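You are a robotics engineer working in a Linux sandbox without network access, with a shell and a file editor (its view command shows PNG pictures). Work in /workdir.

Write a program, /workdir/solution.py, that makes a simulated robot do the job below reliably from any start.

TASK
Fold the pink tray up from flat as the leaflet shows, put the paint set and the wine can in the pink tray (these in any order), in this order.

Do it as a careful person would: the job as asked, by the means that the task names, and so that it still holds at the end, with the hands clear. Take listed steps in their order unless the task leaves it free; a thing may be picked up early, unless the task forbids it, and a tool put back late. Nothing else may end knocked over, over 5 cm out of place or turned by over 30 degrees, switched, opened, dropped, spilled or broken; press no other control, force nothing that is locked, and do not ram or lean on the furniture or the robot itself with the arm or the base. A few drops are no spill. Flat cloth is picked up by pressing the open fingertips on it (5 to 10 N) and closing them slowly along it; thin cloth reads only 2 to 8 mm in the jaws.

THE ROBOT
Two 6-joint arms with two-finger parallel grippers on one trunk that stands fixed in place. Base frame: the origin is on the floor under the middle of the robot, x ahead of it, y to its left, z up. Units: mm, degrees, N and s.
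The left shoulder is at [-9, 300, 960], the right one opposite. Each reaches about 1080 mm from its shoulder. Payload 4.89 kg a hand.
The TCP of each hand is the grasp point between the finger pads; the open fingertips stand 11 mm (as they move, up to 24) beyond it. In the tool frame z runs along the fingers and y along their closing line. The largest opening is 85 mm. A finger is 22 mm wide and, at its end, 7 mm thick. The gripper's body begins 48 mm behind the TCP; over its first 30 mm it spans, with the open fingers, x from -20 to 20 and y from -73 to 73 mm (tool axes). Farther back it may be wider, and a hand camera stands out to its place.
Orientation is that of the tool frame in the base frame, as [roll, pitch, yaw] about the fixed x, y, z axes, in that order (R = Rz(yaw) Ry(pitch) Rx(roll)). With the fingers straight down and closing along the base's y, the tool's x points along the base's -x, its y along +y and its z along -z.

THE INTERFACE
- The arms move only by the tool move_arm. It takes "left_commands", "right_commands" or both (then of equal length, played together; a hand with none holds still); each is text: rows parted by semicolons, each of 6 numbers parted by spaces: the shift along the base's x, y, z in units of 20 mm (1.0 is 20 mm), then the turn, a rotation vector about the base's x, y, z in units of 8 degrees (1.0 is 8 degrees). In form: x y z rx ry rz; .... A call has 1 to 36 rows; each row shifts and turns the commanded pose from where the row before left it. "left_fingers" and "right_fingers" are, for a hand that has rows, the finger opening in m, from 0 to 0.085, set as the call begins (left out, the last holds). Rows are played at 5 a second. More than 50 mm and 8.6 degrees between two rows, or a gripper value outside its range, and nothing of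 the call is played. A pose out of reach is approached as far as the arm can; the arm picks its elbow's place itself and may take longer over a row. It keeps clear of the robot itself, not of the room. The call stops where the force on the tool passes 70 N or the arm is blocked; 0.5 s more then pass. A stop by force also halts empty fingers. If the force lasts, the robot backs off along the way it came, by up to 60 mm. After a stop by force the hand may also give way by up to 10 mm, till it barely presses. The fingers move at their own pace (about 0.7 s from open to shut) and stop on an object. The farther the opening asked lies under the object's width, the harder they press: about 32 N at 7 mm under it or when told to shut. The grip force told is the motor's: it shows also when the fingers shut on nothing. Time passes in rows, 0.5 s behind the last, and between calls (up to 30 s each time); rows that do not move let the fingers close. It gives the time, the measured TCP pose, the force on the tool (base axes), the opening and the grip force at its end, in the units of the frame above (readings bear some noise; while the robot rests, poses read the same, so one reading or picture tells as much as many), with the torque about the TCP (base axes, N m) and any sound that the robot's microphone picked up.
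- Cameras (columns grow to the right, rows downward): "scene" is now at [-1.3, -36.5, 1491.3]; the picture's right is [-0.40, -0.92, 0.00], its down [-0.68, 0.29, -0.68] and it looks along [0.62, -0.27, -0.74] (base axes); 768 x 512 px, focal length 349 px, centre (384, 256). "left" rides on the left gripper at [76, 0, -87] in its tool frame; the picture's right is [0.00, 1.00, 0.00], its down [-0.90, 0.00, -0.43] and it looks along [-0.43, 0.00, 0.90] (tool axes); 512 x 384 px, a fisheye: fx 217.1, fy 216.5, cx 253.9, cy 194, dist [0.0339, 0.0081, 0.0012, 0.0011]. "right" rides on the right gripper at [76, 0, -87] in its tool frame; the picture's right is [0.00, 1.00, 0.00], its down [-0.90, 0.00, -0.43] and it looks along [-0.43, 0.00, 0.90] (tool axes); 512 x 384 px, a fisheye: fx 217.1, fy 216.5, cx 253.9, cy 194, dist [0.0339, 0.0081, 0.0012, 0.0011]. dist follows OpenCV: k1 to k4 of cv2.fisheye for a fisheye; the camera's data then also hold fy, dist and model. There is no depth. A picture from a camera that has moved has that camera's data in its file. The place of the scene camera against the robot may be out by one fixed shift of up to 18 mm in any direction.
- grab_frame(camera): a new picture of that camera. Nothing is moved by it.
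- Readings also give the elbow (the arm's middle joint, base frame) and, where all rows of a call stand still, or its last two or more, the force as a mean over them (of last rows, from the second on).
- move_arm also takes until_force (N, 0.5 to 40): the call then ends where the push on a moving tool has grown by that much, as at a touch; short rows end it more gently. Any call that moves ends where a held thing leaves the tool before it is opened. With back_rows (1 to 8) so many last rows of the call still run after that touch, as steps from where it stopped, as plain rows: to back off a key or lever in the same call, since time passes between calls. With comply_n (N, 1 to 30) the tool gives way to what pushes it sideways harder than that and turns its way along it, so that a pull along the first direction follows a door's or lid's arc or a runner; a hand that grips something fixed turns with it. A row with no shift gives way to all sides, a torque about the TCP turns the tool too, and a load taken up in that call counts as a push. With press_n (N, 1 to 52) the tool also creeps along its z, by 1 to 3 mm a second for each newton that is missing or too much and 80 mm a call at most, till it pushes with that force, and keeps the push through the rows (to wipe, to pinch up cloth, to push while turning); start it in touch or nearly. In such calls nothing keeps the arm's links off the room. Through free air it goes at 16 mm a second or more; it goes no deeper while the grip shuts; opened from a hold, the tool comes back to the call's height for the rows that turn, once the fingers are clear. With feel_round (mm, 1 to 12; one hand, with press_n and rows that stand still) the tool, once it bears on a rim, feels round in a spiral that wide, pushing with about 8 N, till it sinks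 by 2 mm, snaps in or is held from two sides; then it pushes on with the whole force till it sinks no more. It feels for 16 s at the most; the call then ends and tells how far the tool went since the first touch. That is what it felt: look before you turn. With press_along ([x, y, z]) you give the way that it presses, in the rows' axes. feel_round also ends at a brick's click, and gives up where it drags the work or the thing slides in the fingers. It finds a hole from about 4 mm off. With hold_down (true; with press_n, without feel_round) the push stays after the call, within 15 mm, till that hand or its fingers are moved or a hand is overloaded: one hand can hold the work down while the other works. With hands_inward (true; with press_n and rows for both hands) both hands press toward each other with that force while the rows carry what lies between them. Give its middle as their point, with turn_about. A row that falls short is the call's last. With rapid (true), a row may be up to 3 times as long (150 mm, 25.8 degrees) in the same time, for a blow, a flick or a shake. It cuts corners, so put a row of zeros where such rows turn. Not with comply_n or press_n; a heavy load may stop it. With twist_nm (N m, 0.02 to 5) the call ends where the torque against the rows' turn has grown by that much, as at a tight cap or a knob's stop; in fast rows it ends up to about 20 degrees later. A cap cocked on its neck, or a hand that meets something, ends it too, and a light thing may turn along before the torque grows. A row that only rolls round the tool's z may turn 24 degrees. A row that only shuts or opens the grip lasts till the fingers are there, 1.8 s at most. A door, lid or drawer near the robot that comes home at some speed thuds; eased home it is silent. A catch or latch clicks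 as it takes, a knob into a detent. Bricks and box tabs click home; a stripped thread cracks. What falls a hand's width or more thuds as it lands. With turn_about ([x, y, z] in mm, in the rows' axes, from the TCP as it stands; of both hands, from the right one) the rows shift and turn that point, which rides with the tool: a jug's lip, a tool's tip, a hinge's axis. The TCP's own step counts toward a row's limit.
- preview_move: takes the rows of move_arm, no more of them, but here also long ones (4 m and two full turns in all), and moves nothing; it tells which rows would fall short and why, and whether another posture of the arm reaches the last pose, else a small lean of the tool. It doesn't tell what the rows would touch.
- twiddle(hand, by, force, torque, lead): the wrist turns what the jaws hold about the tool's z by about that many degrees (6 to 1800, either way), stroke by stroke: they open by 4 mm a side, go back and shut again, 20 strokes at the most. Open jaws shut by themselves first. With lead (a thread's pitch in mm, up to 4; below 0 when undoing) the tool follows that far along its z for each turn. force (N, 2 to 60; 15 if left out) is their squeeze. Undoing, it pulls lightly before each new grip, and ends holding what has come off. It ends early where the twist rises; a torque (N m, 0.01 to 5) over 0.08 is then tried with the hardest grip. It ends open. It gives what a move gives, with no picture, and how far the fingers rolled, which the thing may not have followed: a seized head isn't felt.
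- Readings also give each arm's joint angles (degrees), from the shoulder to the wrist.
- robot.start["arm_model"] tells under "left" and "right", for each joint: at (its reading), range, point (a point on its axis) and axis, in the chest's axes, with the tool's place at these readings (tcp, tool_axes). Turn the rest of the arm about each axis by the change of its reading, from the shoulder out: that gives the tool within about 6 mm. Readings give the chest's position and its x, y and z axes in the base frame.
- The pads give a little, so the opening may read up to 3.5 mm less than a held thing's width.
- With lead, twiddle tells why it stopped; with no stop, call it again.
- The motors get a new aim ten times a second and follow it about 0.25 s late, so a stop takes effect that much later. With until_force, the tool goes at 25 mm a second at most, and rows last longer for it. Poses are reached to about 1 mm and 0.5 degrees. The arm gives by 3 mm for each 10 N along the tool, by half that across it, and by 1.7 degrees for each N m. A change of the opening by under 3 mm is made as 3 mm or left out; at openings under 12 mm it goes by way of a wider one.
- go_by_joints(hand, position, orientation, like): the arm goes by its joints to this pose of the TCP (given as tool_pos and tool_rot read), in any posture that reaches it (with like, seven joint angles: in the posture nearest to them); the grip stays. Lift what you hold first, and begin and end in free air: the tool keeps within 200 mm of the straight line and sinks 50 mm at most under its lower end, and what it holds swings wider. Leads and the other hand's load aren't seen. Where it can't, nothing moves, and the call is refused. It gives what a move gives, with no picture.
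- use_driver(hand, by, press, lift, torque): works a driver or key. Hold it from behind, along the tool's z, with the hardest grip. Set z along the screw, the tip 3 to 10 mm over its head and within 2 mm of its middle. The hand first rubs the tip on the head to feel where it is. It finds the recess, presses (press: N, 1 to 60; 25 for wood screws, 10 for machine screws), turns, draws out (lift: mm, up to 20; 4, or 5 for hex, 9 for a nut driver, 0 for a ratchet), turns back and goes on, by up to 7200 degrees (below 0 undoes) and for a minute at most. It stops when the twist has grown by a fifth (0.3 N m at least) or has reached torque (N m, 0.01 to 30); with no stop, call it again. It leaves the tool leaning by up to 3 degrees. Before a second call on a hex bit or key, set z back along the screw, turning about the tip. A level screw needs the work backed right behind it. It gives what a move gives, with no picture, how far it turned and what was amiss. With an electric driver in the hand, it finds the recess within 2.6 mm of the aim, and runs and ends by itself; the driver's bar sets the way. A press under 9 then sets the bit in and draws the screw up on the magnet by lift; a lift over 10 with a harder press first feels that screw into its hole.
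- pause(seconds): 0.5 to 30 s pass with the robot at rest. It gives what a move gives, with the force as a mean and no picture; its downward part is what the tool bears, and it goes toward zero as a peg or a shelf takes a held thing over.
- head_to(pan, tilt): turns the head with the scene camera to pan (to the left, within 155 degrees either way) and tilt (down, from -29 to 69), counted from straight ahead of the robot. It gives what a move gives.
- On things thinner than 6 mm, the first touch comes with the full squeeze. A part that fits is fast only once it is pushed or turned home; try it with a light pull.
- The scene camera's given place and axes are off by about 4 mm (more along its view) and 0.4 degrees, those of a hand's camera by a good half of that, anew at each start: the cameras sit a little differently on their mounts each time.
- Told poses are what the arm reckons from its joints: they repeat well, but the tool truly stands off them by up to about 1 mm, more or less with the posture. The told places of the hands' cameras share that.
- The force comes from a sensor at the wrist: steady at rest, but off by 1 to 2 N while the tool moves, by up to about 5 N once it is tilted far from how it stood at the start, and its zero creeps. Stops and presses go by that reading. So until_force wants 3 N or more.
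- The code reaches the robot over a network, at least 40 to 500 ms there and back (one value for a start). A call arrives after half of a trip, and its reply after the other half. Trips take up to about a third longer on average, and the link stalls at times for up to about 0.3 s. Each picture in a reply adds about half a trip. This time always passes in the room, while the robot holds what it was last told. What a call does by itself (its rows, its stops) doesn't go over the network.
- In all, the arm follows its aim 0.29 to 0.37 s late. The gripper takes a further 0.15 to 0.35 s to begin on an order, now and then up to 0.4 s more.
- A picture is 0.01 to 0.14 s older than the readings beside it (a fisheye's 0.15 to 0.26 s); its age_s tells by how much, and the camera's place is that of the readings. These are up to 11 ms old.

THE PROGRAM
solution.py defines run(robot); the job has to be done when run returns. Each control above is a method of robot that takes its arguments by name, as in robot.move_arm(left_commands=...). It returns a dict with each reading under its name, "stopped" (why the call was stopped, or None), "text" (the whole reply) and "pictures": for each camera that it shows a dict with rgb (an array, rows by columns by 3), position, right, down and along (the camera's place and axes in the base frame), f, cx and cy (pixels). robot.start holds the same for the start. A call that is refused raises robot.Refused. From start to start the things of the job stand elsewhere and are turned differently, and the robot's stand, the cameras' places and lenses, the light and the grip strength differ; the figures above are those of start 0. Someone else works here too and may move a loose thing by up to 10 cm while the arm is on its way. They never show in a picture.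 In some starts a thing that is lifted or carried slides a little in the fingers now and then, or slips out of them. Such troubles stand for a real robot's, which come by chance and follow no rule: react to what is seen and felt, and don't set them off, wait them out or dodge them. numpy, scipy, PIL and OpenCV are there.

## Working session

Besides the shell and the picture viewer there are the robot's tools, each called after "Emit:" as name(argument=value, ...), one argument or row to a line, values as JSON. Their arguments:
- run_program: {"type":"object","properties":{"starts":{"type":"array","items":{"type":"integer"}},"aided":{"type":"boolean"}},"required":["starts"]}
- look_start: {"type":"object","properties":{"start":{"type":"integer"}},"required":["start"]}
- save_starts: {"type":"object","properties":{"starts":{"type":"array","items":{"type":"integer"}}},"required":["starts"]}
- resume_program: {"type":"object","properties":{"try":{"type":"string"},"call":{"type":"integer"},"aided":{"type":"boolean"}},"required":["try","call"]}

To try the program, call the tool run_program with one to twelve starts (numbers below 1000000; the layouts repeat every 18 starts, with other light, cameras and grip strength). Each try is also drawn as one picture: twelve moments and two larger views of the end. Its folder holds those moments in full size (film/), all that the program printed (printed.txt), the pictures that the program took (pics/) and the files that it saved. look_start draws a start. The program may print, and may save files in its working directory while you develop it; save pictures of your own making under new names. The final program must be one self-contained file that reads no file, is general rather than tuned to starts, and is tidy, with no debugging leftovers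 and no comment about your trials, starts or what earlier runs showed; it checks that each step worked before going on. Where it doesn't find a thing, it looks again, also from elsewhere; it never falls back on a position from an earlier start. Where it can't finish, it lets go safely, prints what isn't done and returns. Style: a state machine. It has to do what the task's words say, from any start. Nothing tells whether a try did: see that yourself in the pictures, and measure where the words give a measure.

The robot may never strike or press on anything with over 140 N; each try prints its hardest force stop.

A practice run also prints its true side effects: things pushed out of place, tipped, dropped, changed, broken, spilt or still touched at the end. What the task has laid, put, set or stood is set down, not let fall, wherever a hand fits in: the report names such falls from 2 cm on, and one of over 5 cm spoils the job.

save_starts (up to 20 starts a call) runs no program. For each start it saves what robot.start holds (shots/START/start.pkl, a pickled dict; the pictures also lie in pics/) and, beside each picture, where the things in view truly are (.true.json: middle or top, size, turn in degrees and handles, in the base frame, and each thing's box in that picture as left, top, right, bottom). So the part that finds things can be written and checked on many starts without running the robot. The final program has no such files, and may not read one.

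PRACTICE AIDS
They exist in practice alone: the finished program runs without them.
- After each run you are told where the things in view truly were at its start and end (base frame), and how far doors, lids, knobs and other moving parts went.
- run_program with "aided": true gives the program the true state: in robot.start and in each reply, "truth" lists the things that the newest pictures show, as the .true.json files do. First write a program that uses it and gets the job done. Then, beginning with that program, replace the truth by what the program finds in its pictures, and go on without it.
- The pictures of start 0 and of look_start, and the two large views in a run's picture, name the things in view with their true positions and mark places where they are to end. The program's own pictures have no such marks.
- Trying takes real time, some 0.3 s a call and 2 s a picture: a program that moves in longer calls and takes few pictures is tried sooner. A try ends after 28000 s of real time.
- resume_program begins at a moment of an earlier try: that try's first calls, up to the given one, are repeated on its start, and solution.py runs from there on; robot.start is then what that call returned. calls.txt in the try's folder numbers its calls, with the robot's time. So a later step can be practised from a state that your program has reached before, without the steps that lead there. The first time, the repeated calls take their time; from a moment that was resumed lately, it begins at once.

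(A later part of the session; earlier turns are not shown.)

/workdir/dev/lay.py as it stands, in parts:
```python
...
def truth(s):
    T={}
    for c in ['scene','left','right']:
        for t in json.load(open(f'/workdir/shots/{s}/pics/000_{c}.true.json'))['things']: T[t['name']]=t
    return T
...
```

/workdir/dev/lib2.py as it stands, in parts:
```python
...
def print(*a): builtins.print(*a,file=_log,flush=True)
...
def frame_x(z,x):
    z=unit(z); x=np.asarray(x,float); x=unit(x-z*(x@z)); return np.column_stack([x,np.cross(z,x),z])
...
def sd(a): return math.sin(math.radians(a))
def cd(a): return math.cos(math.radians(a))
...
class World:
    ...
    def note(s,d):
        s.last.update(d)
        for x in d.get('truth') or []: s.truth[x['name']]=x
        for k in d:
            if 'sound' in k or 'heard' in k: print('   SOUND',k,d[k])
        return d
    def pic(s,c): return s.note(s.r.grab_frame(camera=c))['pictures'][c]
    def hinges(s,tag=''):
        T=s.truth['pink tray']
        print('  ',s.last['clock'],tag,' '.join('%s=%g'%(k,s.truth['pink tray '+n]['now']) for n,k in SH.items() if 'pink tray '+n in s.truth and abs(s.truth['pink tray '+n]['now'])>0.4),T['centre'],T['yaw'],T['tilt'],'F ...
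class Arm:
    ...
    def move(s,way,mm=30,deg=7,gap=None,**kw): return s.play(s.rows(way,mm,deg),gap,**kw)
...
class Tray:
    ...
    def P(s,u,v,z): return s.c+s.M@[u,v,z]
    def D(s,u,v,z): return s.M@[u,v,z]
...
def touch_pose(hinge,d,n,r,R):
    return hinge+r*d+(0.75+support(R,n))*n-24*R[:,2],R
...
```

Emit:
run_program(
  starts=[5],
  aided=true,
)

```text
start 5: the program ran to its end; ended at 63 s after 22 calls; force stops 0; side effects: none; picture: runs/015_start5/film.png
truly, at the start (base frame, mm): pink tray middle [637.0, 0.0, 741.0], turned -177.0 degrees; paint set middle [333.0, -28.0, 758.0], turned -162.0 degrees; pink tray inside top [637.0, -4.0, 742.0], turned -177.0 degrees; wine can middle [1004.0, -59.0, 787.0], turned -161.0 degrees; leaflet middle [612.0, 318.0, 873.0], turned -2.0 degrees; pink tray right front ear middle [491.0, 87.0, 741.0], turned to -0.0 degrees (shut 90.0, open 0.0); pink tray front wall middle [631.0, 97.0, 741.0], turned to -0.0 degrees (shut 90.0, open 0.0); pink tray back wall middle [643.0, -96.0, 741.0], turned to -0.0 degrees (shut 90.0, open 0.0); pink tray right outer wall middle [500.0, -8.0, 741.0], turned to 0.0 degrees (shut 90.0, open 0.0); pink tray right wall top middle [472.0, -10.0, 741.0], turned to -0.0 degrees (shut 90.0, open 0.0); pink tray right back ear middle [503.0, -103.0, 741.0], turned to -0.0 degrees (shut 90.0, open 0.0); pink tray left front ear middle [771.0, 104.0, 741.0], turned to -0.0 degrees (shut 90.0, open 0.0); pink tray right inner wall middle [444.0, -11.0, 741.0], turned to -0.0 degrees (shut 90.0, open 0.0); pink tray left back ear middle [783.0, -86.0, 741.0], turned to -0.0 degrees (shut 90.0, open 0.0); pink tray left outer wall middle [774.0, 9.0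, 741.0], turned to 0.0 degrees (shut 90.0, open 0.0); pink tray left wall top middle [802.0, 10.0, 741.0], turned to -0.0 degrees (shut 90.0, open 0.0)
truly, at the end (base frame, mm): pink tray middle [641.0, -70.0, 741.0], turned -177.0 degrees; paint set middle [333.0, -28.0, 758.0], turned -162.0 degrees; pink tray inside top [641.0, -74.0, 742.0], turned -177.0 degrees; pink tray front wall middle [636.0, 27.0, 741.0], turned to 0.3 degrees (shut 90.0, open 0.0); pink tray back wall middle [646.0, -158.0, 761.0], turned to 51.1 degrees (shut 90.0, open 0.0); pink tray left outer wall middle [778.0, -63.0, 741.0], turned to 0.1 degrees (shut 90.0, open 0.0); pink tray left front ear middle [776.0, 33.0, 741.0], turned to 0.0 degrees (shut 90.0, open 0.0); pink tray left wall top middle [806.0, -61.0, 741.0], turned to -0.0 degrees (shut 90.0, open 0.0); pink tray left back ear middle [785.0, -149.0, 760.0], turned to 0.0 degrees (shut 90.0, open 0.0); pink tray right outer wall middle [504.0, -78.0, 741.0], turned to 0.3 degrees (shut 90.0, open 0.0); pink tray right front ear middle [496.0, 18.0, 741.0], turned to 0.3 degrees (shut 90.0, open 0.0); pink tray left inner wall middle [834.0, -60.0, 741.0], turned to 0.0 degrees (shut 90.0, open 0.0); pink tray right wall top middle [476.0, -79.0, 741.0], turned to -0.0 degrees (shut 90.0, open 0.0); pink tray right back ear middle [506.0, -164.0, 760.0], turned to -0.1 degrees (shut 90.0, open 0.0); pink tray right inner wall middle [448.0, -81.0, 741.0], turned to -0.0 degrees (shut 90.0, open 0.0); leaflet middle [612.0, 318.0, 873.0], turned -2.0 degrees
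truly, parts that move: pink tray right front ear turns from 90 (shut) to 0 (open) degrees: -0 at the start, -0 to 0.4 on the way, 0.3 at the end; pink tray front wall turns from 90 (shut) to 0 (open) degrees: -0 at the start, -0.1 to 0.3 on the way, 0.3 at the end; pink tray back wall turns from 90 (shut) to 0 (open) degrees: -0 at the start, -0 to 129.7 on the way, 51.1 at the end; pink tray right outer wall turns from 90 (shut) to 0 (open) degrees: 0 at the start, 0 to 0.4 on the way, 0.3 at the end; pink tray right wall top turns from 90 (shut) to 0 (open) degrees: -0 at the start, -0 to -0 on the way, -0 at the end; pink tray right back ear turns from 90 (shut) to 0 (open) degrees: -0 at the start, -0.1 to -0 on the way, -0.1 at the end; pink tray left front ear turns from 90 (shut) to 0 (open) degrees: -0 at the start, -0 to 0.1 on the way, 0 at the end; pink tray right inner wall turns from 90 (shut) to 0 (open) degrees: -0 at the start, -0 to -0 on the way, -0 at the end
```

```bash
cd /workdir; cat $(ls -d runs/*|tail -1)/log.txt
```

```text
stopped in row 4 (right hand): the force on the tool changed by as much as was asked; the commanded pose now lies on the row's line, as far along as the tool got [629.4 141.6 751. ]
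   11.0 pushed  [640.0, -75.0, 741.0] -177.0 0 F [-0.2  0.1  0.8] gap 85.3
hold [640.6 -75.1 764.1] [-4.8  4.1 24.3]
   34.6 top Bw=129.7 [641.0, -71.0, 741.0] -177.0 0 F [ 2.2 -1.4  5.7] gap 0.0
   38.2 rest Bw=66.4 [641.0, -71.0, 741.0] -177.0 0 F [0.8 0.7 3.1] gap 0.0
   STOP stopped in row 3 (left hand): the held thing left the tool; the commanded pose i
   52.1 grip Bw=51.1 [641.0, -70.0, 741.0] -177.0 0 F [ 0.3 -0.1  0.6] gap 0.0
   57.9 turned Bw=51.1 [641.0, -70.0, 741.0] -177.0 0 F [0.  0.1 0.3] gap 0.0
[  23.8   44.8    0.    81.4  125.9   90.  -156.3]
   61.7 off Bw=51.1 [641.0, -70.0, 741.0] -177.0 0 F [ 0.   0.  -0.1] gap 29.9
FAIL right None 237.82422080183497 162.7999259313642 [660.  -34.  870.6] [  22.    37.1    0.    81.3  118.2   90.1 -175.2] clock: 63.3
left_tool_pos: [529.5, 299.6, 1079.5]
left_tool_rot: [179.9, 0.1, 89.9]
left_ft_force: [0.5, 0.0, 0.2]
left_moment: [0.0, 0.07, -0.02]
left_finger_gap: 40.0
left_finger_force: 0.1
left_joint angles: [-1.7, -2.9, 0.0, 102.2, 99.4, 89.9, -91.9]
left_elbow: [38.1, 412.2, 1384.0]
right_tool_
```

```bash
cd /workdir; cat runs/015*/calls.txt | tr '\n' ';'; ls runs/015*/pics; for i in 05 06 07 08 09 10 11; do echo $i; cat runs/0$i*/log.txt 2>/dev/null | cut -c1-160 | head -0; done; grep -l fold_wall runs/*/solution.py; cat dev/e8.py | head -40
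```

```text
1 3.1 s move_arm;2 6.9 s move_arm;3 8.4 s move_arm;4 11.0 s move_arm;5 12.6 s move_arm;6 15.9 s move_arm;7 16.2 s grab_frame;8 20.4 s move_arm;9 21.9 s move_arm;10 23.7 s move_arm;11 29.6 s move_arm;12 34.6 s move_arm;13 38.2 s move_arm;14 38.5 s grab_frame;15 40.2 s move_arm;16 43.7 s move_arm;17 49.7 s move_arm;18 52.1 s move_arm;19 57.9 s move_arm;20 60.3 s move_arm;21 61.7 s move_arm;22 63.3 s move_arm;000_left.json
000_left.png
000_right.json
000_right.png
000_scene.json
000_scene.png
009_scene.json
009_scene.png
019_right.json
019_right.png
05
06
07
08
09
10
11
runs/012_start5/solution.py
runs/013_start5/solution.py
runs/014_start5/solution.py
runs/015_start5/solution.py
def run(robot):
    b=Bot(robot); T=Tray(b)
    def loc(tag): print(tag,b.last['clock'],T.loc(b.p('right')),np.round(T.M.T@b.F('right'),1),'Bw',b.truth['pink tray back wall']['now'],b.truth['pink tray']['centre'],b.truth['pink tray']['tilt'])
    RR=frame_x(-Z,-T.v); u=0
    loc('start')
    a0=10
    for a1,F in [(20,9),(30,7),(45,5),(60,4)]:
        A=np.linspace(a0,a1,6); rows=[np.r_[T.D(0,52.3*(cd(x)-cd(y)),52.3*(sd(y)-sd(x))*0.9)/20,0,0,0] for x,y in zip(A,A[1:])]; a0=a1
        d=b.play({'right':rows},press_n=F,press_along=list(T.v)); loc('arc%d'%a1)
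    b.pic('right'); b.pic('scene')
    def relax(z):
        b.note(robot.pause(seconds=1)); loc('  held')
        b.go('right',T.P(u,T.loc(b.p('right'))[1]-3,z),RR,mm=8)
        b.go('right',T.P(u,-105,z),RR,mm=4)
        b.go('right',T.P(u,-138,35),RR,mm=3); loc('  free')
        b.note(robot.pause(seconds=4)); loc('  +4s')
    b.go('right',T.P(u,-95,55),RR,mm=2); loc('..')
    b.go('right',T.P(u,-83,55),RR,mm=2); loc('90')
    relax(55)
    b.go('right',T.P(u,-83,58),RR,mm=4)
    b.go('right',T.P(u,-70,58),RR,mm=3); loc('110')
    relax(58)
    b.go('right',T.P(u,-83,58),RR,mm=4)
    b.go('right',T.P(u,-55,55),RR,mm=3); loc('130')
    b.pic('right'); b.pic('scene')
    relax(58)
    b.go('right',T.P(u,-83,58),RR,mm=4)
    b.go('right',T.P(u,-55,55),RR,mm=3)
    b.go('right',T.P(u,-45,40),RR,mm=3); loc('150')
    relax(58)
    b.note(robot.pause(seconds=30)); loc('  +30s')
    b.note(robot.pause(seconds=30)); loc('  +30s')
    b.pic('right'); b.pic('scene'); b.hinges()
```

View /workdir/runs/015_start5/film.png

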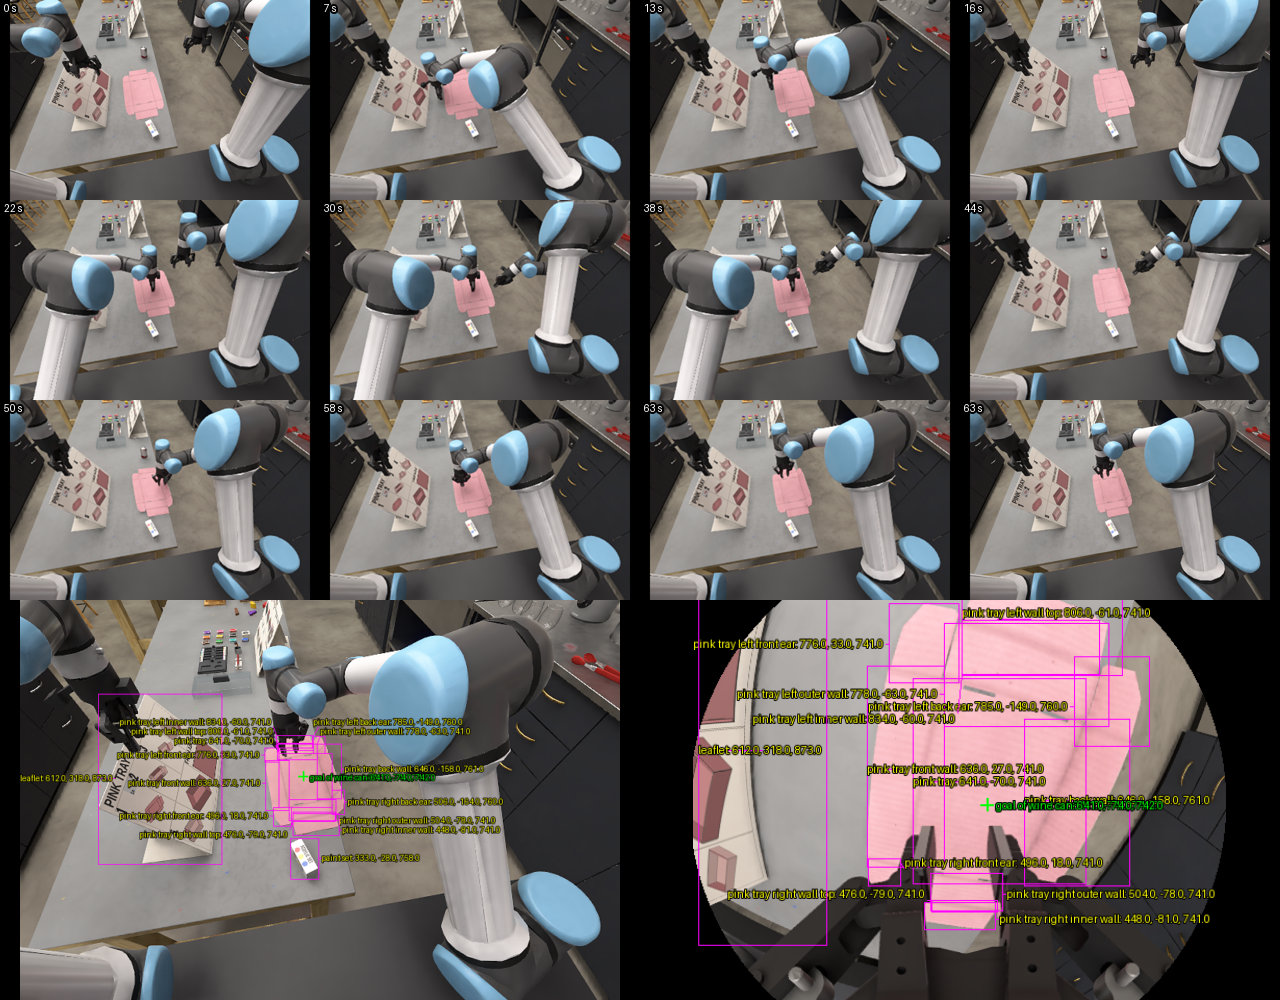

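```bash
cd /workdir/dev; cat > e13.py <<'EOF'
def run(robot):
    w=World(robot); out=np.array([0,-1.,0]); w.pic('scene'); T=Tray(w,'wall',out); A=w.R; u=0
    zt=T.D(0,sd(45),-cd(45)); R=frame_x(zt,T.u if T.u[0]>0 else -T.u)
    tip=lambda v,z:(T.P(u,v,z)-24*zt,R)
    arc=lambda a,r=38:touch_pose(T.P(u,-71,0.75),T.D(0,-cd(a),sd(a)),T.D(0,-sd(a),-cd(a)),r,R)
    w.hinges('start')
    for a in [110,90,75]:
        A.move([arc(a)],mm=10); w.hinges('back %d'%a)
    A.move([tip(-110,60)],mm=15); w.hinges('free')
    for top,dwell in [(130,0),(130,2),(137,0),(137,2),(145,0)]:
        A.move([arc(a) for a in np.linspace(70,top,7)],mm=10); w.hinges('top %d'%top)
        if dwell: w.note(robot.pause(seconds=dwell))
        A.move([arc(a) for a in np.linspace(top,50,7)],mm=10); w.hinges('rest dwell %g'%dwell)
EOF
cat lib2.py e13.py > ../solution.py
```

```text
(no output)
```

Emit:
resume_program(
  try="015_start5",
  call=12,
  aided=true,
)

```text
start 5: the program ran to its end; ended at 77 s after 17 calls; force stops 0; side effects: kit tray is still touched; picture: runs/016_start5/film.png
truly, at the start (base frame, mm): pink tray middle [637.0, 0.0, 741.0], turned -177.0 degrees; paint set middle [333.0, -28.0, 758.0], turned -162.0 degrees; pink tray inside top [637.0, -4.0, 742.0], turned -177.0 degrees; wine can middle [1004.0, -59.0, 787.0], turned -161.0 degrees; leaflet middle [612.0, 318.0, 873.0], turned -2.0 degrees; pink tray right front ear middle [491.0, 87.0, 741.0], turned to -0.0 degrees (shut 90.0, open 0.0); pink tray front wall middle [631.0, 97.0, 741.0], turned to -0.0 degrees (shut 90.0, open 0.0); pink tray back wall middle [643.0, -96.0, 741.0], turned to -0.0 degrees (shut 90.0, open 0.0); pink tray right outer wall middle [500.0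, -8.0, 741.0], turned to 0.0 degrees (shut 90.0, open 0.0); pink tray right wall top middle [472.0, -10.0, 741.0], turned to -0.0 degrees (shut 90.0, open 0.0); pink tray right back ear middle [503.0, -103.0, 741.0], turned to -0.0 degrees (shut 90.0, open 0.0); pink tray left front ear middle [771.0, 104.0, 741.0], turned to -0.0 degrees (shut 90.0, open 0.0); pink tray right inner wall middle [444.0, -11.0, 741.0], turned to -0.0 degrees (shut 90.0, open 0.0); pink tray left back ear middle [783.0, -86.0, 741.0], turned to -0.0 degrees (shut 90.0, open 0.0); pink tray left outer wall middle [774.0, 9.0, 741.0], turned to 0.0 degrees (shut 90.0, open 0.0); pink tray left wall top middle [802.0, 10.0, 741.0], turned to -0.0 degrees (shut 90.0, open 0.0)
truly, at the end (base frame, mm): pink tray middle [641.0, -72.0, 741.0], turned -177.0 degrees; paint set middle [333.0, -28.0, 758.0], turned -162.0 degrees; pink tray inside top [642.0, -76.0, 742.0], turned -177.0 degrees; wine can middle [1004.0, -59.0, 787.0], turned -161.0 degrees; pink tray back wall middle [645.0, -146.0, 767.0], turned to 83.1 degrees (shut 90.0, open 0.0); pink tray front wall middle [636.0, 25.0, 741.0], turned to 0.3 degrees (shut 90.0, open 0.0); pink tray right outer wall middle [505.0, -79.0, 741.0], turned to 0.2 degrees (shut 90.0, open 0.0); pink tray left outer wall middle [778.0, -65.0, 741.0], turned to 0.0 degrees (shut 90.0, open 0.0); pink tray left back ear middle [785.0, -139.0, 765.0], turned to -0.9 degrees (shut 90.0, open 0.0); pink tray right back ear middle [505.0, -154.0, 765.0], turned to -0.9 degrees (shut 90.0, open 0.0); pink tray right wall top middle [476.0, -81.0, 741.0], turned to -0.0 degrees (shut 90.0, open 0.0); pink tray left wall top middle [806.0, -63.0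, 741.0], turned to -0.0 degrees (shut 90.0, open 0.0); pink tray right front ear middle [496.0, 16.0, 741.0], turned to 0.4 degrees (shut 90.0, open 0.0); pink tray left front ear middle [776.0, 31.0, 741.0], turned to 0.1 degrees (shut 90.0, open 0.0); pink tray right inner wall middle [448.0, -82.0, 741.0], turned to -0.0 degrees (shut 90.0, open 0.0); pink tray left inner wall middle [834.0, -62.0, 741.0], turned to 0.0 degrees (shut 90.0, open 0.0)
truly, parts that move: pink tray right front ear turns from 90 (shut) to 0 (open) degrees: -0 at the start, -0 to 0.4 on the way, 0.4 at the end; pink tray front wall turns from 90 (shut) to 0 (open) degrees: -0 at the start, -0.1 to 0.3 on the way, 0.3 at the end; pink tray back wall turns from 90 (shut) to 0 (open) degrees: -0 at the start, -0 to 142.9 on the way, 83.1 at the end; pink tray right outer wall turns from 90 (shut) to 0 (open) degrees: 0 at the start, 0 to 0.4 on the way, 0.2 at the end; pink tray right wall top turns from 90 (shut) to 0 (open) degrees: -0 at the start, -0 to -0 on the way, -0 at the end; pink tray right back ear turns from 90 (shut) to 0 (open) degrees: -0 at the start, -8.3 to -0 on the way, -0.9 at the end; pink tray left front ear turns from 90 (shut) to 0 (open) degrees: -0 at the start, -0 to 0.1 on the way, 0.1 at the end; pink tray right inner wall turns from 90 (shut) to 0 (open) degrees: -0 at the start, -0 to -0 on the way, -0 at the end
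```

```bash
cd /workdir; cat $(ls -d runs/*|tail -1)/log.txt
```

```text
   34.6 start Bw=129.8 [641.0, -71.0, 741.0] -177.0 0 F [ 2.2 -1.4  5.7] gap 0.0
   37.4 back 110 Bw=110.1 [641.0, -71.0, 741.0] -177.0 0 F [-0.5 -1.2  4.5] gap 0.0
   38.8 back 90 Bw=89.6 [641.0, -71.0, 741.0] -177.0 0 F [ 1.3 -0.5  3.2] gap 0.0
   40.2 back 75 Bw=75.6 [641.0, -71.0, 741.0] -177.0 0 F [ 0.7 -0.1  3.5] gap 0.0
   41.8 free Bw=67.4 [641.0, -71.0, 741.0] -177.0 0 F [1.2 0.1 3.1] gap 0.0
   44.8 top 130 Bw=131.2 [641.0, -71.0, 741.0] -177.0 0 F [ 1.3 -2.2  4.3] gap 0.0
   47.7 rest dwell 0 Bw=71.2 [641.0, -71.0, 741.0] -177.0 0 F [0.4 0.1 3.4] gap 0.0
   50.3 top 130 Bw=131.4 [641.0, -71.0, 741.0] -177.0 0 F [ 1.3 -2.4  4.2] gap 0.0
   56.1 rest dwell 2 Bw=76.3 [641.0, -71.0, 741.0] -177.0 0 F [0.9 0.6 3.5] gap 0.0
   58.7 top 137 Bw=138.2 RBe=-1.3 LBe=-1.2 [641.0, -72.0, 741.0] -177.0 0 F [ 1.7 -4.2  5.1] gap 0.0
   62.2 rest dwell 0 Bw=78.7 RBe=-1.2 LBe=-1.2 [641.0, -72.0, 741.0] -177.0 0 F [1.  0.1 3.5] gap 0.0
   64.8 top 137 Bw=138.6 RBe=-1.9 LBe=-1.9 [641.0, -72.0, 741.0] -177.0 0 F [ 1.7 -4.   5.3] gap 0.0
   71.2 rest dwell 2 Bw=81.5 RBe=-1.1 LBe=-1.1 [641.0, -72.0, 741.0] -177.0 0 F [0.6 0.5 3.7] gap 0.0
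   73.7 top 145 Bw=142.9 RBe=-8.3 LBe=-8.3 [641.0, -72.0, 741.0] -177.0 0 F [ 0.8 -9.2  7.5] gap 0.0
   77.3 rest dwell 0 Bw=83.1 RBe=-0.9 LBe=-0.9 [641.0, -72.0, 741.0] -177.0 0 F [1.  0.3 3.1] gap 0.0
```

```bash
cd /workdir; grep -l "relax" runs/*/solution.py; for f in $(grep -l "relax" runs/*/solution.py); do d=$(dirname $f); cat $d/printed.txt $d/log.txt 2>/dev/null | cut -c1-120; done; cat runs/012*/log.txt | cut -c1-140 | head -20
```

```text
runs/007_start5/solution.py
runs/008_start5/solution.py
runs/010_start5/solution.py
   STOP stopped in row 6 (left hand): the force on the tool changed by as much
hold left t 12.0 p [634.7, 57.1, 752.6] r [179.9, -0.1, 93.0] F [-4.3, 2.7, 18.8] gap 85.5 0.5
   STOP stopped in row 5 (right hand): the force on the tool changed by as muc
touch 19.1 [  -0.7 -138.1   24. ] [ 0.3 -0.   0. ] [-0.1, 0.0, -0.13] Bw -0.0
press 23.5 [   0.3 -133.2   24.8] [ 0.1 -3.6  0. ] [0.21, -3.09, 0.02] Bw 0.1
up 25.3 [   0.3 -133.5   25.8] [-0.1 -3.2  0.2] [0.21, -3.09, 0.02] Bw 0.3
back 26.7 [-1.000e-01 -1.366e+02  2.670e+01] [0.  0.3 0.3] [0.21, -3.09, 0.02] Bw 0.3
   STOP stopped in row 5 (right hand): the force on the tool changed by as muc
touch 29.7 [  -0.4 -136.8   24.2] [-0.3  0.3  0.4] [0.21, -3.09, 0.02] Bw 0.3
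press 33.7 [-1.000e-01 -1.332e+02  2.420e+01] [ 0.1 -3.7  0.2] [-0.14, -3.26, 0.03] Bw 0.2
up 37.0 [   0.4 -130.4   30.2] [-0.5 -0.6  0. ] [-0.14, -3.26, 0.03] Bw 1.2
arc20 39.4 [   0.4 -122.6   40.5] [-0.2 -0.3 -0.1] [-0.14, -3.26, 0.03] Bw 1.2
arc35 41.8 [  -0.2 -110.7   51.2] [ 0.1 -0.2  0. ] [-0.14, -3.26, 0.03] Bw 1.1
arc50 44.2 [  0.1 -95.9  60.2] [ 0.2 -0.4  0.2] [-0.14, -3.26, 0.03] Bw 1.1
  held 46.9 [ -0.  -95.9  60.2] [-0.1 -0.4  0.3] [-0.12, -0.31, 0.18] Bw 1.1
  free 50.0 [  -0.2 -137.9   58.4] [0.3 0.3 0.4] [-0.12, -0.31, 0.18] Bw 1.1
  +4s 54.8 [  -0.3 -137.7   58.3] [0.  0.5 0.2] [0.12, 0.33, 0.17] Bw 1.1
in 59.6 [   0.3 -110.    33. ] [ 0.1 -0.4  0.1] [0.12, 0.33, 0.17] Bw 1.1
90 63.0 [  0.8 -83.4  55.1] [ 0.2 -0.2  0.2] [0.12, 0.33, 0.17] Bw 1.1
  held 64.8 [  0.7 -83.3  55.1] [ 0.2 -0.1  0.1] [0.22, -0.43, 0.08] Bw 1.1
  free 68.4 [   1.1 -139.    55. ] [ 0.2 -0.2  0.4] [0.22, -0.43, 0.08] Bw 1.1
  +4s 73.1 [   0.8 -138.5   55.1] [ 0.1 -0.1  0.5] [0.12, 0.09, 0.38] Bw 1.1
110 80.4 [  0.6 -70.1  57.8] [-0.1 -0.3  0.2] [0.12, 0.09, 0.38] Bw 1.1
  held 82.2 [  0.7 -70.1  58.1] [ 0.2 -0.5  0.3] [-0.05, -0.37, 0.18] Bw 1.1
  free 86.2 [   1.1 -137.9   57.6] [ 0.1  0.6 -0.1] [-0.05, -0.37, 0.18] Bw 1.1
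  +4s 91.0 [   1.1 -137.7   57.6] [-0.2  0.2  0.3] [-0.13, 0.27, 0.23] Bw 1.1
130 97.8 [  1.7 -55.   54.6] [ 0.1 -0.5  0.3] [-0.13, 0.27, 0.23] Bw 1.1
  held 100.5 [  1.7 -55.   54.7] [-0.1 -0.3  0.4] [0.1, -0.37, 0.46] Bw 1.1
  free 104.6 [   1.8 -138.8   58.1] [-0.  -0.4  0.3] [0.1, -0.37, 0.46] Bw 1.1
  +4s 109.4 [   1.8 -138.6   58.1] [ 0.2 -0.2  0.2] [-0.13, -0.02, 0.26] Bw 1.1
  +30s 140.2 [   1.8 -138.6   58.1] [-0.3  0.1  0. ] [-0.13, -0.02, 0.18] Bw 1.0
  +30s 171.0 [   1.8 -138.6   58. ] [-0.1  0.   0.2] [-0.14, -0.04, 0.13] Bw 1.0
     Bw=1 [639.0, 0.0, 741.0] -177.0 0
   STOP stopped in row 5 (right hand): the force on the tool changed by as muc
touch 176.6 [  -1.  -138.1   23.9] [-0.3  0.3  0.5] Bw 1.0
press 181.0 [   0.4 -133.3   24.1] [ 0.4 -3.3 -0.1] Bw 0.2
up 184.3 [   0.5 -129.7   30.7] [ 0.1 -0.2  0.2] Bw 1.2
back 185.9 [   0.3 -138.    30.5] [ 0.1 -0.1 -0.2] Bw 1.2
   STOP stopped in row 5 (right hand): the force on the tool changed by as muc
touch 188.8 [  -0.2 -138.    24. ] [-0.2 -0.2  0.2] Bw 1.2
press 193.0 [   0.2 -133.4   24.2] [ 0.4 -2.7  0. ] Bw 0.4
up 196.3 [   0.3 -130.4   30.5] [-0.3 -0.2  0. ] Bw 1.1
back 197.9 [   0.2 -138.    30.6] [ 0.1 -0.1 -0.3] Bw 1.1
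   STOP stopped in row 5 (right hand): the force on the tool changed by as muc
touch 200.8 [  -0.2 -138.2   23.9] [ 0.1 -0.   0.4] Bw 1.1
press 205.2 [   0.  -133.2   24.2] [ 0.4 -3.4  0.3] Bw 0.2
up 208.6 [  -0.3 -130.4   30.2] [-0.2 -0.5 -0.3] Bw 1.2
back 210.2 [   0.7 -137.7   30.3] [-0.4  0.1  0.1] Bw 1.2
   STOP stopped in row 6 (right hand): the force on the tool changed by as muc
touch 213.2 [  -0.  -137.7   24.3] [-0.5 -0.5  0.2] Bw 1.2
press 217.4 [   0.5 -132.9   24.3] [-0.7 -5.7  0.1] Bw 1.1
up 220.7 [   0.2 -131.3   30.1] [ 0.1 -0.  -0.3] Bw 1.1
back 222.5 [   0.6 -138.    30.2] [ 0.1 -0.  -0.3] Bw 1.1
   STOP stopped in row 5 (right hand): the force on the tool changed by as muc
touch 225.4 [  -0.  -137.8   23.9] [-0.2 -0.4  0.4] Bw 1.1
press 229.6 [   0.2 -132.9   24.3] [ 0.1 -3.4  0.4] Bw 1.0
up 232.9 [   0.2 -130.2   30.7] [-0.1 -0.6  0.2] Bw 1.2
back 234.5 [   0.1 -138.    30.5] [-0.5 -0.3  0. ] Bw 1.2
arc20 236.8 [   0.2 -130.1   40.3] [-0.  -0.5 -0.3] Bw 1.2
arc35 239.2 [   0.9 -119.    51.6] [-0.4 -0.4 -0.1] Bw 1.2
arc50 241.6 [   0.  -104.1   60.7] [-0.3 -0.1 -0.2] Bw 1.2
  held 244.3 [   0.  -104.2   60.6] [-0.3 -0.6 -0.2] Bw 1.2
  free 247.2 [   0.1 -138.5   57.9] [-0.2 -0.2  0.2] Bw 1.2
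  +4s 252.0 [  -0.  -138.3   57.9] [-0.4  0.2  0.5] Bw 1.2
in 256.7 [   0.5 -110.    32.6] [-0.6 -0.4  0.1] Bw 1.2
90 260.1 [  0.4 -83.6  54.1] [ 0.2 -0.2 -0.4] Bw 1.2
  held 262.0 [  0.4 -83.7  54. ] [-0.  -0.5 -0.2] Bw 1.2
  free 265.5 [   1.1 -138.8   54.7] [-0.4  0.2  0.2] Bw 1.2
  +4s 270.3 [   1.1 -138.7   54.7] [-0.5  0.1  0.1] Bw 1.2
110 277.7 [  0.5 -70.5  57.2] [-0.2 -0.8  0. ] Bw 1.2
  held 279.5 [  0.6 -70.6  57.3] [-0.3 -0.4  0. ] Bw 1.1
  free 283.4 [   1.4 -137.9   57.4] [-0.3 -0.1 -0.1] Bw 1.1
  +4s 288.2 [   1.4 -137.8   57.5] [-0.5  0.1  0.1] Bw 1.1
130 294.9 [  1.8 -55.2  54.3] [-0.7 -0.4  0.1] Bw 1.1
  held 297.6 [  1.9 -55.1  54.2] [-0.4 -0.2 -0.1] Bw 1.1
  free 301.8 [   1.9 -138.7   57.5] [-0.5  0.   0. ] Bw 1.1
  +4s 306.5 [   1.9 -138.6   57.5] [-0.3  0.2  0.2] Bw 1.1
  +30s 337.3 [   1.9 -138.6   57.5] [-0.3  0.3 -0.2] Bw 1.1
  +30s 368.1 [   1.9 -138.6   57.5] [-0.7  0.4 -0.1] Bw 1.0
     Bw=1 [640.0, 0.0, 741.0] -177.0 0
start 182.5 [  -0.  -132.5   32.2] [  1.2 -10.2  -0.7] Bw 9.8 [639.0, 1.0, 741.0] 0
arc20 184.5 [   0.3 -130.7   39.7] [-0.2 -7.4 -1.3] Bw 17.9 [639.0, 1.0, 741.0] 0
arc30 186.5 [   0.4 -127.7   47.8] [-0.3 -5.3 -1.3] Bw 27.1 [639.0, 1.0, 741.0] 0
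arc45 188.5 [   0.4 -119.6   58.2] [-0.3 -0.5 -0.5] Bw 8.6 [639.0, 1.0, 741.0] 0
arc60 190.5 [   1.1 -103.6   65.6] [-0.  -0.1 -0.2] Bw 8.6 [639.0, 1.0, 741.0] 0
.. 193.8 [ -0.1 -94.9  55.4] [-0.1 -0.3  0.3] Bw 8.6 [639.0, 1.0, 741.0] 0
90 196.0 [ -0.5 -82.8  54.9] [-0.2 -0.4  0.3] Bw 8.6 [639.0, 1.0, 741.0] 0
  held 197.8 [ -0.5 -82.8  54.8] [-0.2 -0.4 -0.1] Bw 8.6 [639.0, 1.0, 741.0] 0
  free 204.5 [  -0.8 -136.8   35.6] [-0.1  0.4  0.1] Bw 8.6 [639.0, 1.0, 741.0] 0
  +4s 209.3 [  -0.9 -136.7   35.5] [ 0.3 -0.2  0. ] Bw 8.6 [639.0, 1.0, 741.0] 0
110 215.4 [ -1.  -68.5  58.2] [-0.2 -0.6  0.5] Bw 8.6 [639.0, 1.0, 741.0] 0
  held 217.2 [ -1.  -68.6  58.1] [-0.2 -0.3  0.6] Bw 8.6 [639.0, 1.0, 741.0] 0
  free 225.0 [  -1.1 -137.2   35.8] [-0.3 -0.5  0.4] Bw 8.6 [639.0, 1.0, 741.0] 0
  +4s 229.8 [  -1.2 -137.2   35.9] [-0.3  0.   0.4] Bw 8.7 [639.0, 1.0, 741.0] 0
130 236.7 [ -0.5 -53.6  55.5] [ 0.2 -0.2 -0.3] Bw 8.7 [639.0, 1.0, 741.0] 0
  held 239.4 [ -0.4 -53.6  55.4] [-0.1 -0.5  0. ] Bw 8.7 [639.0, 1.0, 741.0] 0
  free 248.0 [  -0.6 -137.    36.2] [0.  0.3 0.8] Bw 8.7 [639.0, 1.0, 741.0] 0
  +4s 252.8 [  -0.7 -136.9   36.3] [-0.  -0.3  0.2] Bw 8.7 [639.0, 1.0, 741.0] 0
150 262.3 [ -0.2 -45.3  41.9] [-0.8 -6.6  4.2] Bw 8.7 [639.0, 1.0, 741.0] 0
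  held 264.1 [ -0.2 -45.4  41.8] [-0.9 -6.7  4.5] Bw 8.7 [639.0, 1.0, 741.0] 0
  free 273.4 [  -0.7 -137.7   36.2] [-0.4 -0.1  0.3] Bw 8.7 [639.0, 1.0, 741.0] 0
  +4s 278.3 [  -0.8 -137.5   36.2] [-0.  -0.1  0.4] Bw 8.7 [639.0, 1.0, 741.0] 0
  +30s 309.0 [  -0.8 -137.5   36.2] [-0.3  0.2  0. ] Bw 8.7 [639.0, 1.0, 741.0] 0
  +30s 339.8 [  -0.8 -137.5   36.2] [-0.  -0.2 -0.1] Bw 8.7 [640.0, 1.0, 741.0] 0
     Bw=8.7 [640.0, 1.0, 741.0] -177.0 0
   STOP stopped in row 5 (right hand): the force on the tool changed by as muc
touch right t 8.5 p [636.9, 0.7, 764.6] r [-179.9, 0.0, -177.0] F [0.0, -0.4, 1.7] gap 40.0 0.1
   STOP stopped in row 8 (right hand): the force on the tool passed its limit 
slid right t 12.7 p [644.7, -50.0, 764.4] r [178.7, 0.1, -176.8] F [-1.7, 0.9, 3.4] gap 40.3 0.2
     Bw=0.5 [643.0, -26.0, 741.0] -176.0 0
   STOP stopped in row 4 (left hand): the force on the tool changed by as much
hold left t 24.9 p [643.8, -26.2, 763.9] r [-179.8, -0.2, 89.9] F [-5.7, 4.7, 24.6] gap 42.1 6.9
    top  [643.0, -26.0, 741.0] -176.0 0
[ -0.3 -60.7  44.2] [  0.  -60.8  44.3]
    rest  [643.0, -26.0, 741.0] -176.0 0
   STOP stopped in row 3 (left hand): the held thing left the tool; the comman
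real 60.09433364868164 36.7
grip right t 41.5 p [653.1, -109.0, 871.9] r [171.8, 1.3, -176.6] F [1.8, -38.1, 24.1] gap 0.0 32.1
      [643.0, -26.0, 741.0] -176.0 0
turned right t 42.7 p [653.4, -108.8, 870.2] r [171.8, 1.2, -176.5] F [1.9, -37.7, 27.0] gap 0.0 32.4
      [643.0, -26.0, 741.0] -176.0 0
    open  [643.0, -26.0, 741.0] -176.0 0
    off  [643.0, -26.0, 741.0] -176.0 0
   STOP stopped in row 4 (left hand): the force on the tool changed by as much
hold left t 55.6 p [643.5, -25.8, 763.7] r [-179.9, -0.2, 89.9] F [-2.9, 3.1, 24.7] gap 41.6 5.5
```

```bash
cd /workdir; cat runs/011*/printed.txt runs/011*/log.txt 2>/dev/null | cut -c1-90 | head -42; sed -n '/^def run/,$p' runs/011*/solution.py
```

```text
   STOP stopped in row 5 (right hand): the force on the tool changed by as muc
touch right t 8.4 p [637.5, 0.0, 763.1] r [180.0, -0.1, 93.2] F [0.1, -0.4, 0.7] gap 50.4 
slid right t 12.8 p [645.6, -68.8, 762.2] r [179.8, -0.4, 90.1] F [-1.0, 5.3, 10.9] gap 51
      [643.0, -48.0, 741.0] -178.0 0
   STOP stopped in row 5 (left hand): the force on the tool changed by as much
hold left t 28.1 p [643.9, -49.0, 763.9] r [-179.9, -0.2, 92.1] F [-4.3, 4.4, 24.5] gap 42
under 32.8 [   0.2 -113.2  -23.3] [ 0.8 -4.3  2.8] Bw 4.8 [643.0, -49.0, 741.0] 0
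arc30 35.8 [  -0.3 -110.8    8.5] [ 0.5 -1.   0.4] Bw 34.9 [643.0, -49.0, 741.0] 0
   held 37.6 [  -0.3 -110.9    8.5] [ 0.8 -1.   0.6] Bw 34.9 [643.0, -49.0, 741.0] 0
   free 40.4 [  -0.7 -115.3  -16.6] [ 0.7 -0.   3.7] Bw 16.1 [643.0, -49.0, 741.0] 0
   +5 46.1 [  -0.8 -115.3  -16.7] [1.1 0.2 3.8] Bw 16.1 [643.0, -49.0, 741.0] 0
arc60 50.1 [ -0.2 -98.   22.3] [ 0.5 -2.4  1.2] Bw 57.6 [644.0, -49.0, 741.0] 0
   held 52.0 [ -0.2 -98.   22.3] [ 1.2 -2.1  1.5] Bw 57.6 [644.0, -49.0, 741.0] 0
   free 54.8 [  -0.3 -113.5    3. ] [0.9 0.3 3.7] Bw 29.3 [644.0, -49.0, 741.0] 0
   +5 60.5 [  -0.4 -113.5    3. ] [0.6 0.1 3.9] Bw 29.3 [644.0, -49.0, 741.0] 0
arc90 64.5 [ -0.3 -79.1  29.5] [-0.8 -2.7  3.3] Bw 85.4 [644.0, -49.0, 741.0] 0
   held 66.3 [ -0.2 -78.9  29.5] [-1.  -2.7  3.4] Bw 85.6 [644.0, -49.0, 741.0] 0
   free 69.1 [  -0.6 -103.    19.4] [ 0.7 -0.   3.2] Bw 50.4 [644.0, -49.0, 741.0] 0
   +5 74.9 [  -0.5 -103.1   19.5] [0.7 0.1 2.9] Bw 50.4 [644.0, -49.0, 741.0] 0
arc105 78.3 [ -0.1 -69.8  28.3] [ 0.5 -3.2  5.4] Bw 100.9 [644.0, -49.0, 741.0] 0
   held 80.2 [ -0.1 -69.7  28.2] [ 0.5 -2.9  5.4] Bw 101.3 [644.0, -49.0, 741.0] 0
   free 82.9 [ -0.8 -94.7  24.1] [0.3 0.1 3.8] Bw 62.9 [644.0, -49.0, 741.0] 0
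   +5 88.7 [ -0.7 -94.7  24.1] [ 0.7 -0.6  3.5] Bw 62.9 [644.0, -49.0, 741.0] 0
arc115 91.9 [ -0.2 -62.9  26.1] [ 1.4 -2.9  5.5] Bw 114.0 [644.0, -49.0, 741.0] 0
   held 93.7 [ -0.1 -62.7  26.1] [ 1.2 -2.5  5.4] Bw 114.3 [644.0, -49.0, 741.0] 0
   free 96.5 [ -0.1 -88.4  27.1] [1.1 0.2 3.8] Bw 72.1 [644.0, -49.0, 741.0] 0
   +5 102.3 [ -0.1 -88.5  27. ] [ 1.3 -0.2  3.4] Bw 72.0 [644.0, -49.0, 741.0] 0
arc125 105.5 [ -0.3 -57.4  22.7] [ 0.5 -2.5  5.8] Bw 126.5 [644.0, -49.0, 741.0] 0
   held 107.3 [ -0.2 -57.3  22.6] [ 0.5 -2.5  5.7] Bw 126.8 [644.0, -49.0, 741.0] 0
   free 110.1 [  0.2 -81.4  28.7] [ 0.3 -0.1  3.7] Bw 82.4 [644.0, -49.0, 741.0] 0
   +5 115.9 [ -0.2 -81.5  28.2] [ 0.6 -0.4  3.5] Bw 82.1 [644.0, -49.0, 741.0] 0
   +30 146.7 [ -0.1 -81.5  28.2] [ 1.4 -0.5  3.3] Bw 82.2 [644.0, -49.0, 741.0] 0
   +30 177.4 [ -0.1 -81.5  28.2] [ 0.9 -0.2  3.2] Bw 82.3 [644.0, -49.0, 741.0] 0
def run(robot):
    b=Bot(robot); T=Tray(b)
    b.go('left',b.p('left')+[0,0,80])
    C=np.array([645,-70,740.])
    slide(b,'right',T.c,C,-3,T.u)
    b.go('right',[600,-260,860]); b.pic('scene'); T=Tray(b)
    hold(b,'left',T.c,frame_x(-Z,T.v))
    def loc(tag): print(tag,b.last['clock'],T.loc(b.p('right')+24*b.R('right')[:,2]),np.round(T.M.T@b.F('right'),1),'Bw',b.truth['pink tray back wall']['now'],b.truth['pink tray']['centre'],b.truth['pink tray']['tilt'])
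    zt=T.D(0,sd(45),-cd(45)); R=frame_x(zt,-T.u)
    tip=lambda v,z:(T.P(0,v,z)-24*zt,R)
    b.path('right',[tip(-150,40),tip(-145,-18),tip(-110,-18)],gap=0); loc('under')
    def arc(a,r=38):  # upper tip corner on the wall's underside
        return tip(-71-r*cd(a)-0.75*sd(a)-7*cd(45),0.75+r*sd(a)-0.75*cd(a)-7*sd(45))
    a0=-15
    for a1 in [30,60,90,105,115,125]:
        b.path('right',[arc(a) for a in np.arange(a0,a1+1,5)],mm=6); loc('arc%d'%a1)
        b.note(robot.pause(seconds=1)); loc('   held')
        a0=max(a1-40,-15)
        b.path('right',[arc(a) for a in np.arange(a1,a0-1,-5)],mm=6); loc('   free')
        b.note(robot.pause(seconds=5)); loc('   +5')
    b.note(robot.pause(seconds=30)); loc('   +30')
    b.note(robot.pause(seconds=30)); loc('   +30')
    b.pic('right'); b.pic('scene'); b.pic('left')
```

```bash
cd /workdir/dev; cat > e13.py <<'EOF'
def run(robot):
    w=World(robot); out=np.array([0,-1.,0]); w.pic('scene'); T=Tray(w,'wall',out); A=w.R; u=0
    zt=T.D(0,sd(45),-cd(45)); R=frame_x(zt,T.u if T.u[0]>0 else -T.u)
    tip=lambda v,z:(T.P(u,v,z)-24*zt,R)
    arc=lambda a,r=38:touch_pose(T.P(u,-71,0.75),T.D(0,-cd(a),sd(a)),T.D(0,-sd(a),-cd(a)),r,R)
    A.move([tip(-150,-32),tip(-116,-32)],mm=20); F0=A.F
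    A.move([arc(a) for a in np.linspace(0,135,15)],mm=10); w.hinges('top')
    def wait(ts):
        for t in ts:
            d=w.note(robot.pause(seconds=t)); print('     ',t,np.round(np.array(d['right_mean force'])-F0,2).tolist(),w.truth['pink tray back wall']['now'])
    wait([0.5,1,2,4,8])
    A.move([arc(a) for a in np.linspace(135,50,7)],mm=14); w.hinges('rest'); wait([1,8])
    for top,ts in [(142,[1,4]),(150,[1,4])]:
        A.move([arc(a) for a in np.linspace(70,top,7)],mm=10); w.hinges('top %d'%top); wait(ts)
        A.move([arc(a) for a in np.linspace(top,50,7)],mm=14); w.hinges('rest')
EOF
cat lib2.py e13.py > ../solution.py
```

```text
(no output)
```

Emit:
resume_program(
  try="015_start5",
  call=11,
  aided=true,
)

```text
start 5: the program ran to its end; ended at 92 s after 19 calls; force stops 0; side effects: kit tray is still touched; picture: runs/017_start5/film.png
truly, at the start (base frame, mm): pink tray middle [637.0, 0.0, 741.0], turned -177.0 degrees; paint set middle [333.0, -28.0, 758.0], turned -162.0 degrees; pink tray inside top [637.0, -4.0, 742.0], turned -177.0 degrees; wine can middle [1004.0, -59.0, 787.0], turned -161.0 degrees; leaflet middle [612.0, 318.0, 873.0], turned -2.0 degrees; pink tray right front ear middle [491.0, 87.0, 741.0], turned to -0.0 degrees (shut 90.0, open 0.0); pink tray front wall middle [631.0, 97.0, 741.0], turned to -0.0 degrees (shut 90.0, open 0.0); pink tray back wall middle [643.0, -96.0, 741.0], turned to -0.0 degrees (shut 90.0, open 0.0); pink tray right outer wall middle [500.0, -8.0, 741.0], turned to 0.0 degrees (shut 90.0, open 0.0); pink tray right wall top middle [472.0, -10.0, 741.0], turned to -0.0 degrees (shut 90.0, open 0.0); pink tray right back ear middle [503.0, -103.0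, 741.0], turned to -0.0 degrees (shut 90.0, open 0.0); pink tray left front ear middle [771.0, 104.0, 741.0], turned to -0.0 degrees (shut 90.0, open 0.0); pink tray right inner wall middle [444.0, -11.0, 741.0], turned to -0.0 degrees (shut 90.0, open 0.0); pink tray left back ear middle [783.0, -86.0, 741.0], turned to -0.0 degrees (shut 90.0, open 0.0); pink tray left outer wall middle [774.0, 9.0, 741.0], turned to 0.0 degrees (shut 90.0, open 0.0); pink tray left wall top middle [802.0, 10.0, 741.0], turned to -0.0 degrees (shut 90.0, open 0.0)
truly, at the end (base frame, mm): pink tray middle [641.0, -76.0, 741.0], turned -177.0 degrees; paint set middle [333.0, -28.0, 758.0], turned -162.0 degrees; pink tray inside top [641.0, -80.0, 742.0], turned -177.0 degrees; wine can middle [1004.0, -59.0, 787.0], turned -161.0 degrees; pink tray back wall middle [645.0, -148.0, 767.0], turned to 86.9 degrees (shut 90.0, open 0.0); pink tray front wall middle [636.0, 21.0, 741.0], turned to 0.0 degrees (shut 90.0, open 0.0); pink tray left outer wall middle [778.0, -69.0, 741.0], turned to 0.0 degrees (shut 90.0, open 0.0); pink tray right outer wall middle [504.0, -83.0, 741.0], turned to 0.0 degrees (shut 90.0, open 0.0); pink tray right back ear middle [505.0, -159.0, 765.0], turned to -6.7 degrees (shut 90.0, open 0.0); pink tray left back ear middle [785.0, -144.0, 765.0], turned to -6.7 degrees (shut 90.0, open 0.0); pink tray left wall top middle [806.0, -67.0, 741.0], turned to 0.0 degrees (shut 90.0, open 0.0); pink tray right wall top middle [476.0, -84.0, 741.0], turned to -0.0 degrees (shut 90.0, open 0.0); pink tray left front ear middle [776.0, 27.0, 741.0], turned to 0.0 degrees (shut 90.0, open 0.0); pink tray right front ear middle [496.0, 13.0, 741.0],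 turned to 0.0 degrees (shut 90.0, open 0.0); pink tray left inner wall middle [834.0, -66.0, 741.0], turned to 0.0 degrees (shut 90.0, open 0.0); pink tray right inner wall middle [448.0, -86.0, 741.0], turned to -0.0 degrees (shut 90.0, open 0.0)
truly, parts that move: pink tray right front ear turns from 90 (shut) to 0 (open) degrees: -0 at the start, -0 to 0.1 on the way, 0 at the end; pink tray front wall turns from 90 (shut) to 0 (open) degrees: -0 at the start, -0.1 to -0 on the way, 0 at the end; pink tray back wall turns from 90 (shut) to 0 (open) degrees: -0 at the start, -0 to 146.1 on the way, 86.9 at the end; pink tray right outer wall turns from 90 (shut) to 0 (open) degrees: 0 at the start, 0 to 0 on the way, 0 at the end; pink tray right wall top turns from 90 (shut) to 0 (open) degrees: -0 at the start, -0 to -0 on the way, -0 at the end; pink tray right back ear turns from 90 (shut) to 0 (open) degrees: -0 at the start, -19.5 to -0 on the way, -6.7 at the end; pink tray left front ear turns from 90 (shut) to 0 (open) degrees: -0 at the start, -0 to 0.1 on the way, 0 at the end; pink tray right inner wall turns from 90 (shut) to 0 (open) degrees: -0 at the start, -0 to -0 on the way, -0 at the end
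```

```bash
cd /workdir; cat $(ls -d runs/*|tail -1)/log.txt
```

```text
   36.0 top Bw=134.8 [640.0, -75.0, 741.0] -177.0 0 F [ 1.  -2.8  4.4] gap 0.0
      0.5 [0.33, -2.39, 0.84] 135.0
      1 [0.4, -2.27, 0.8] 135.1
      2 [1.15, -1.17, 1.74] 135.2
      4 [1.01, -1.02, 1.8] 135.2
      8 [1.0, -1.1, 1.66] 135.3
   57.8 rest Bw=80.4 [641.0, -76.0, 741.0] -177.0 0 F [0.5 0.5 3.5] gap 0.0
      1 [0.0, 0.53, 0.0] 80.4
      8 [0.02, 0.53, 0.0] 80.4
   71.0 top 142 Bw=139.6 RBe=-3 LBe=-3 [641.0, -76.0, 741.0] -177.0 0 F [ 0.7 -4.7  5.8] gap 0.0
      1 [0.36, -4.1, 1.95] 140.4
      4 [0.47, -3.9, 1.95] 140.4
   80.0 rest Bw=83.5 RBe=-0.7 LBe=-0.7 [641.0, -76.0, 741.0] -177.0 0 F [0.7 0.2 3.6] gap 0.0
   83.2 top 150 Bw=144.4 RBe=-10.7 LBe=-10.7 [641.0, -76.0, 741.0] -177.0 0 F [-0.1 -7.5  8.7] gap 0.0
      1 [-0.44, -6.35, 4.39] 145.7
      4 [-0.16, -5.92, 4.04] 146.1
   92.2 rest Bw=86.9 RBe=-6.7 LBe=-6.7 [641.0, -76.0, 741.0] -177.0 0 F [ 0.8 -0.2  3.6] gap 0.0
```

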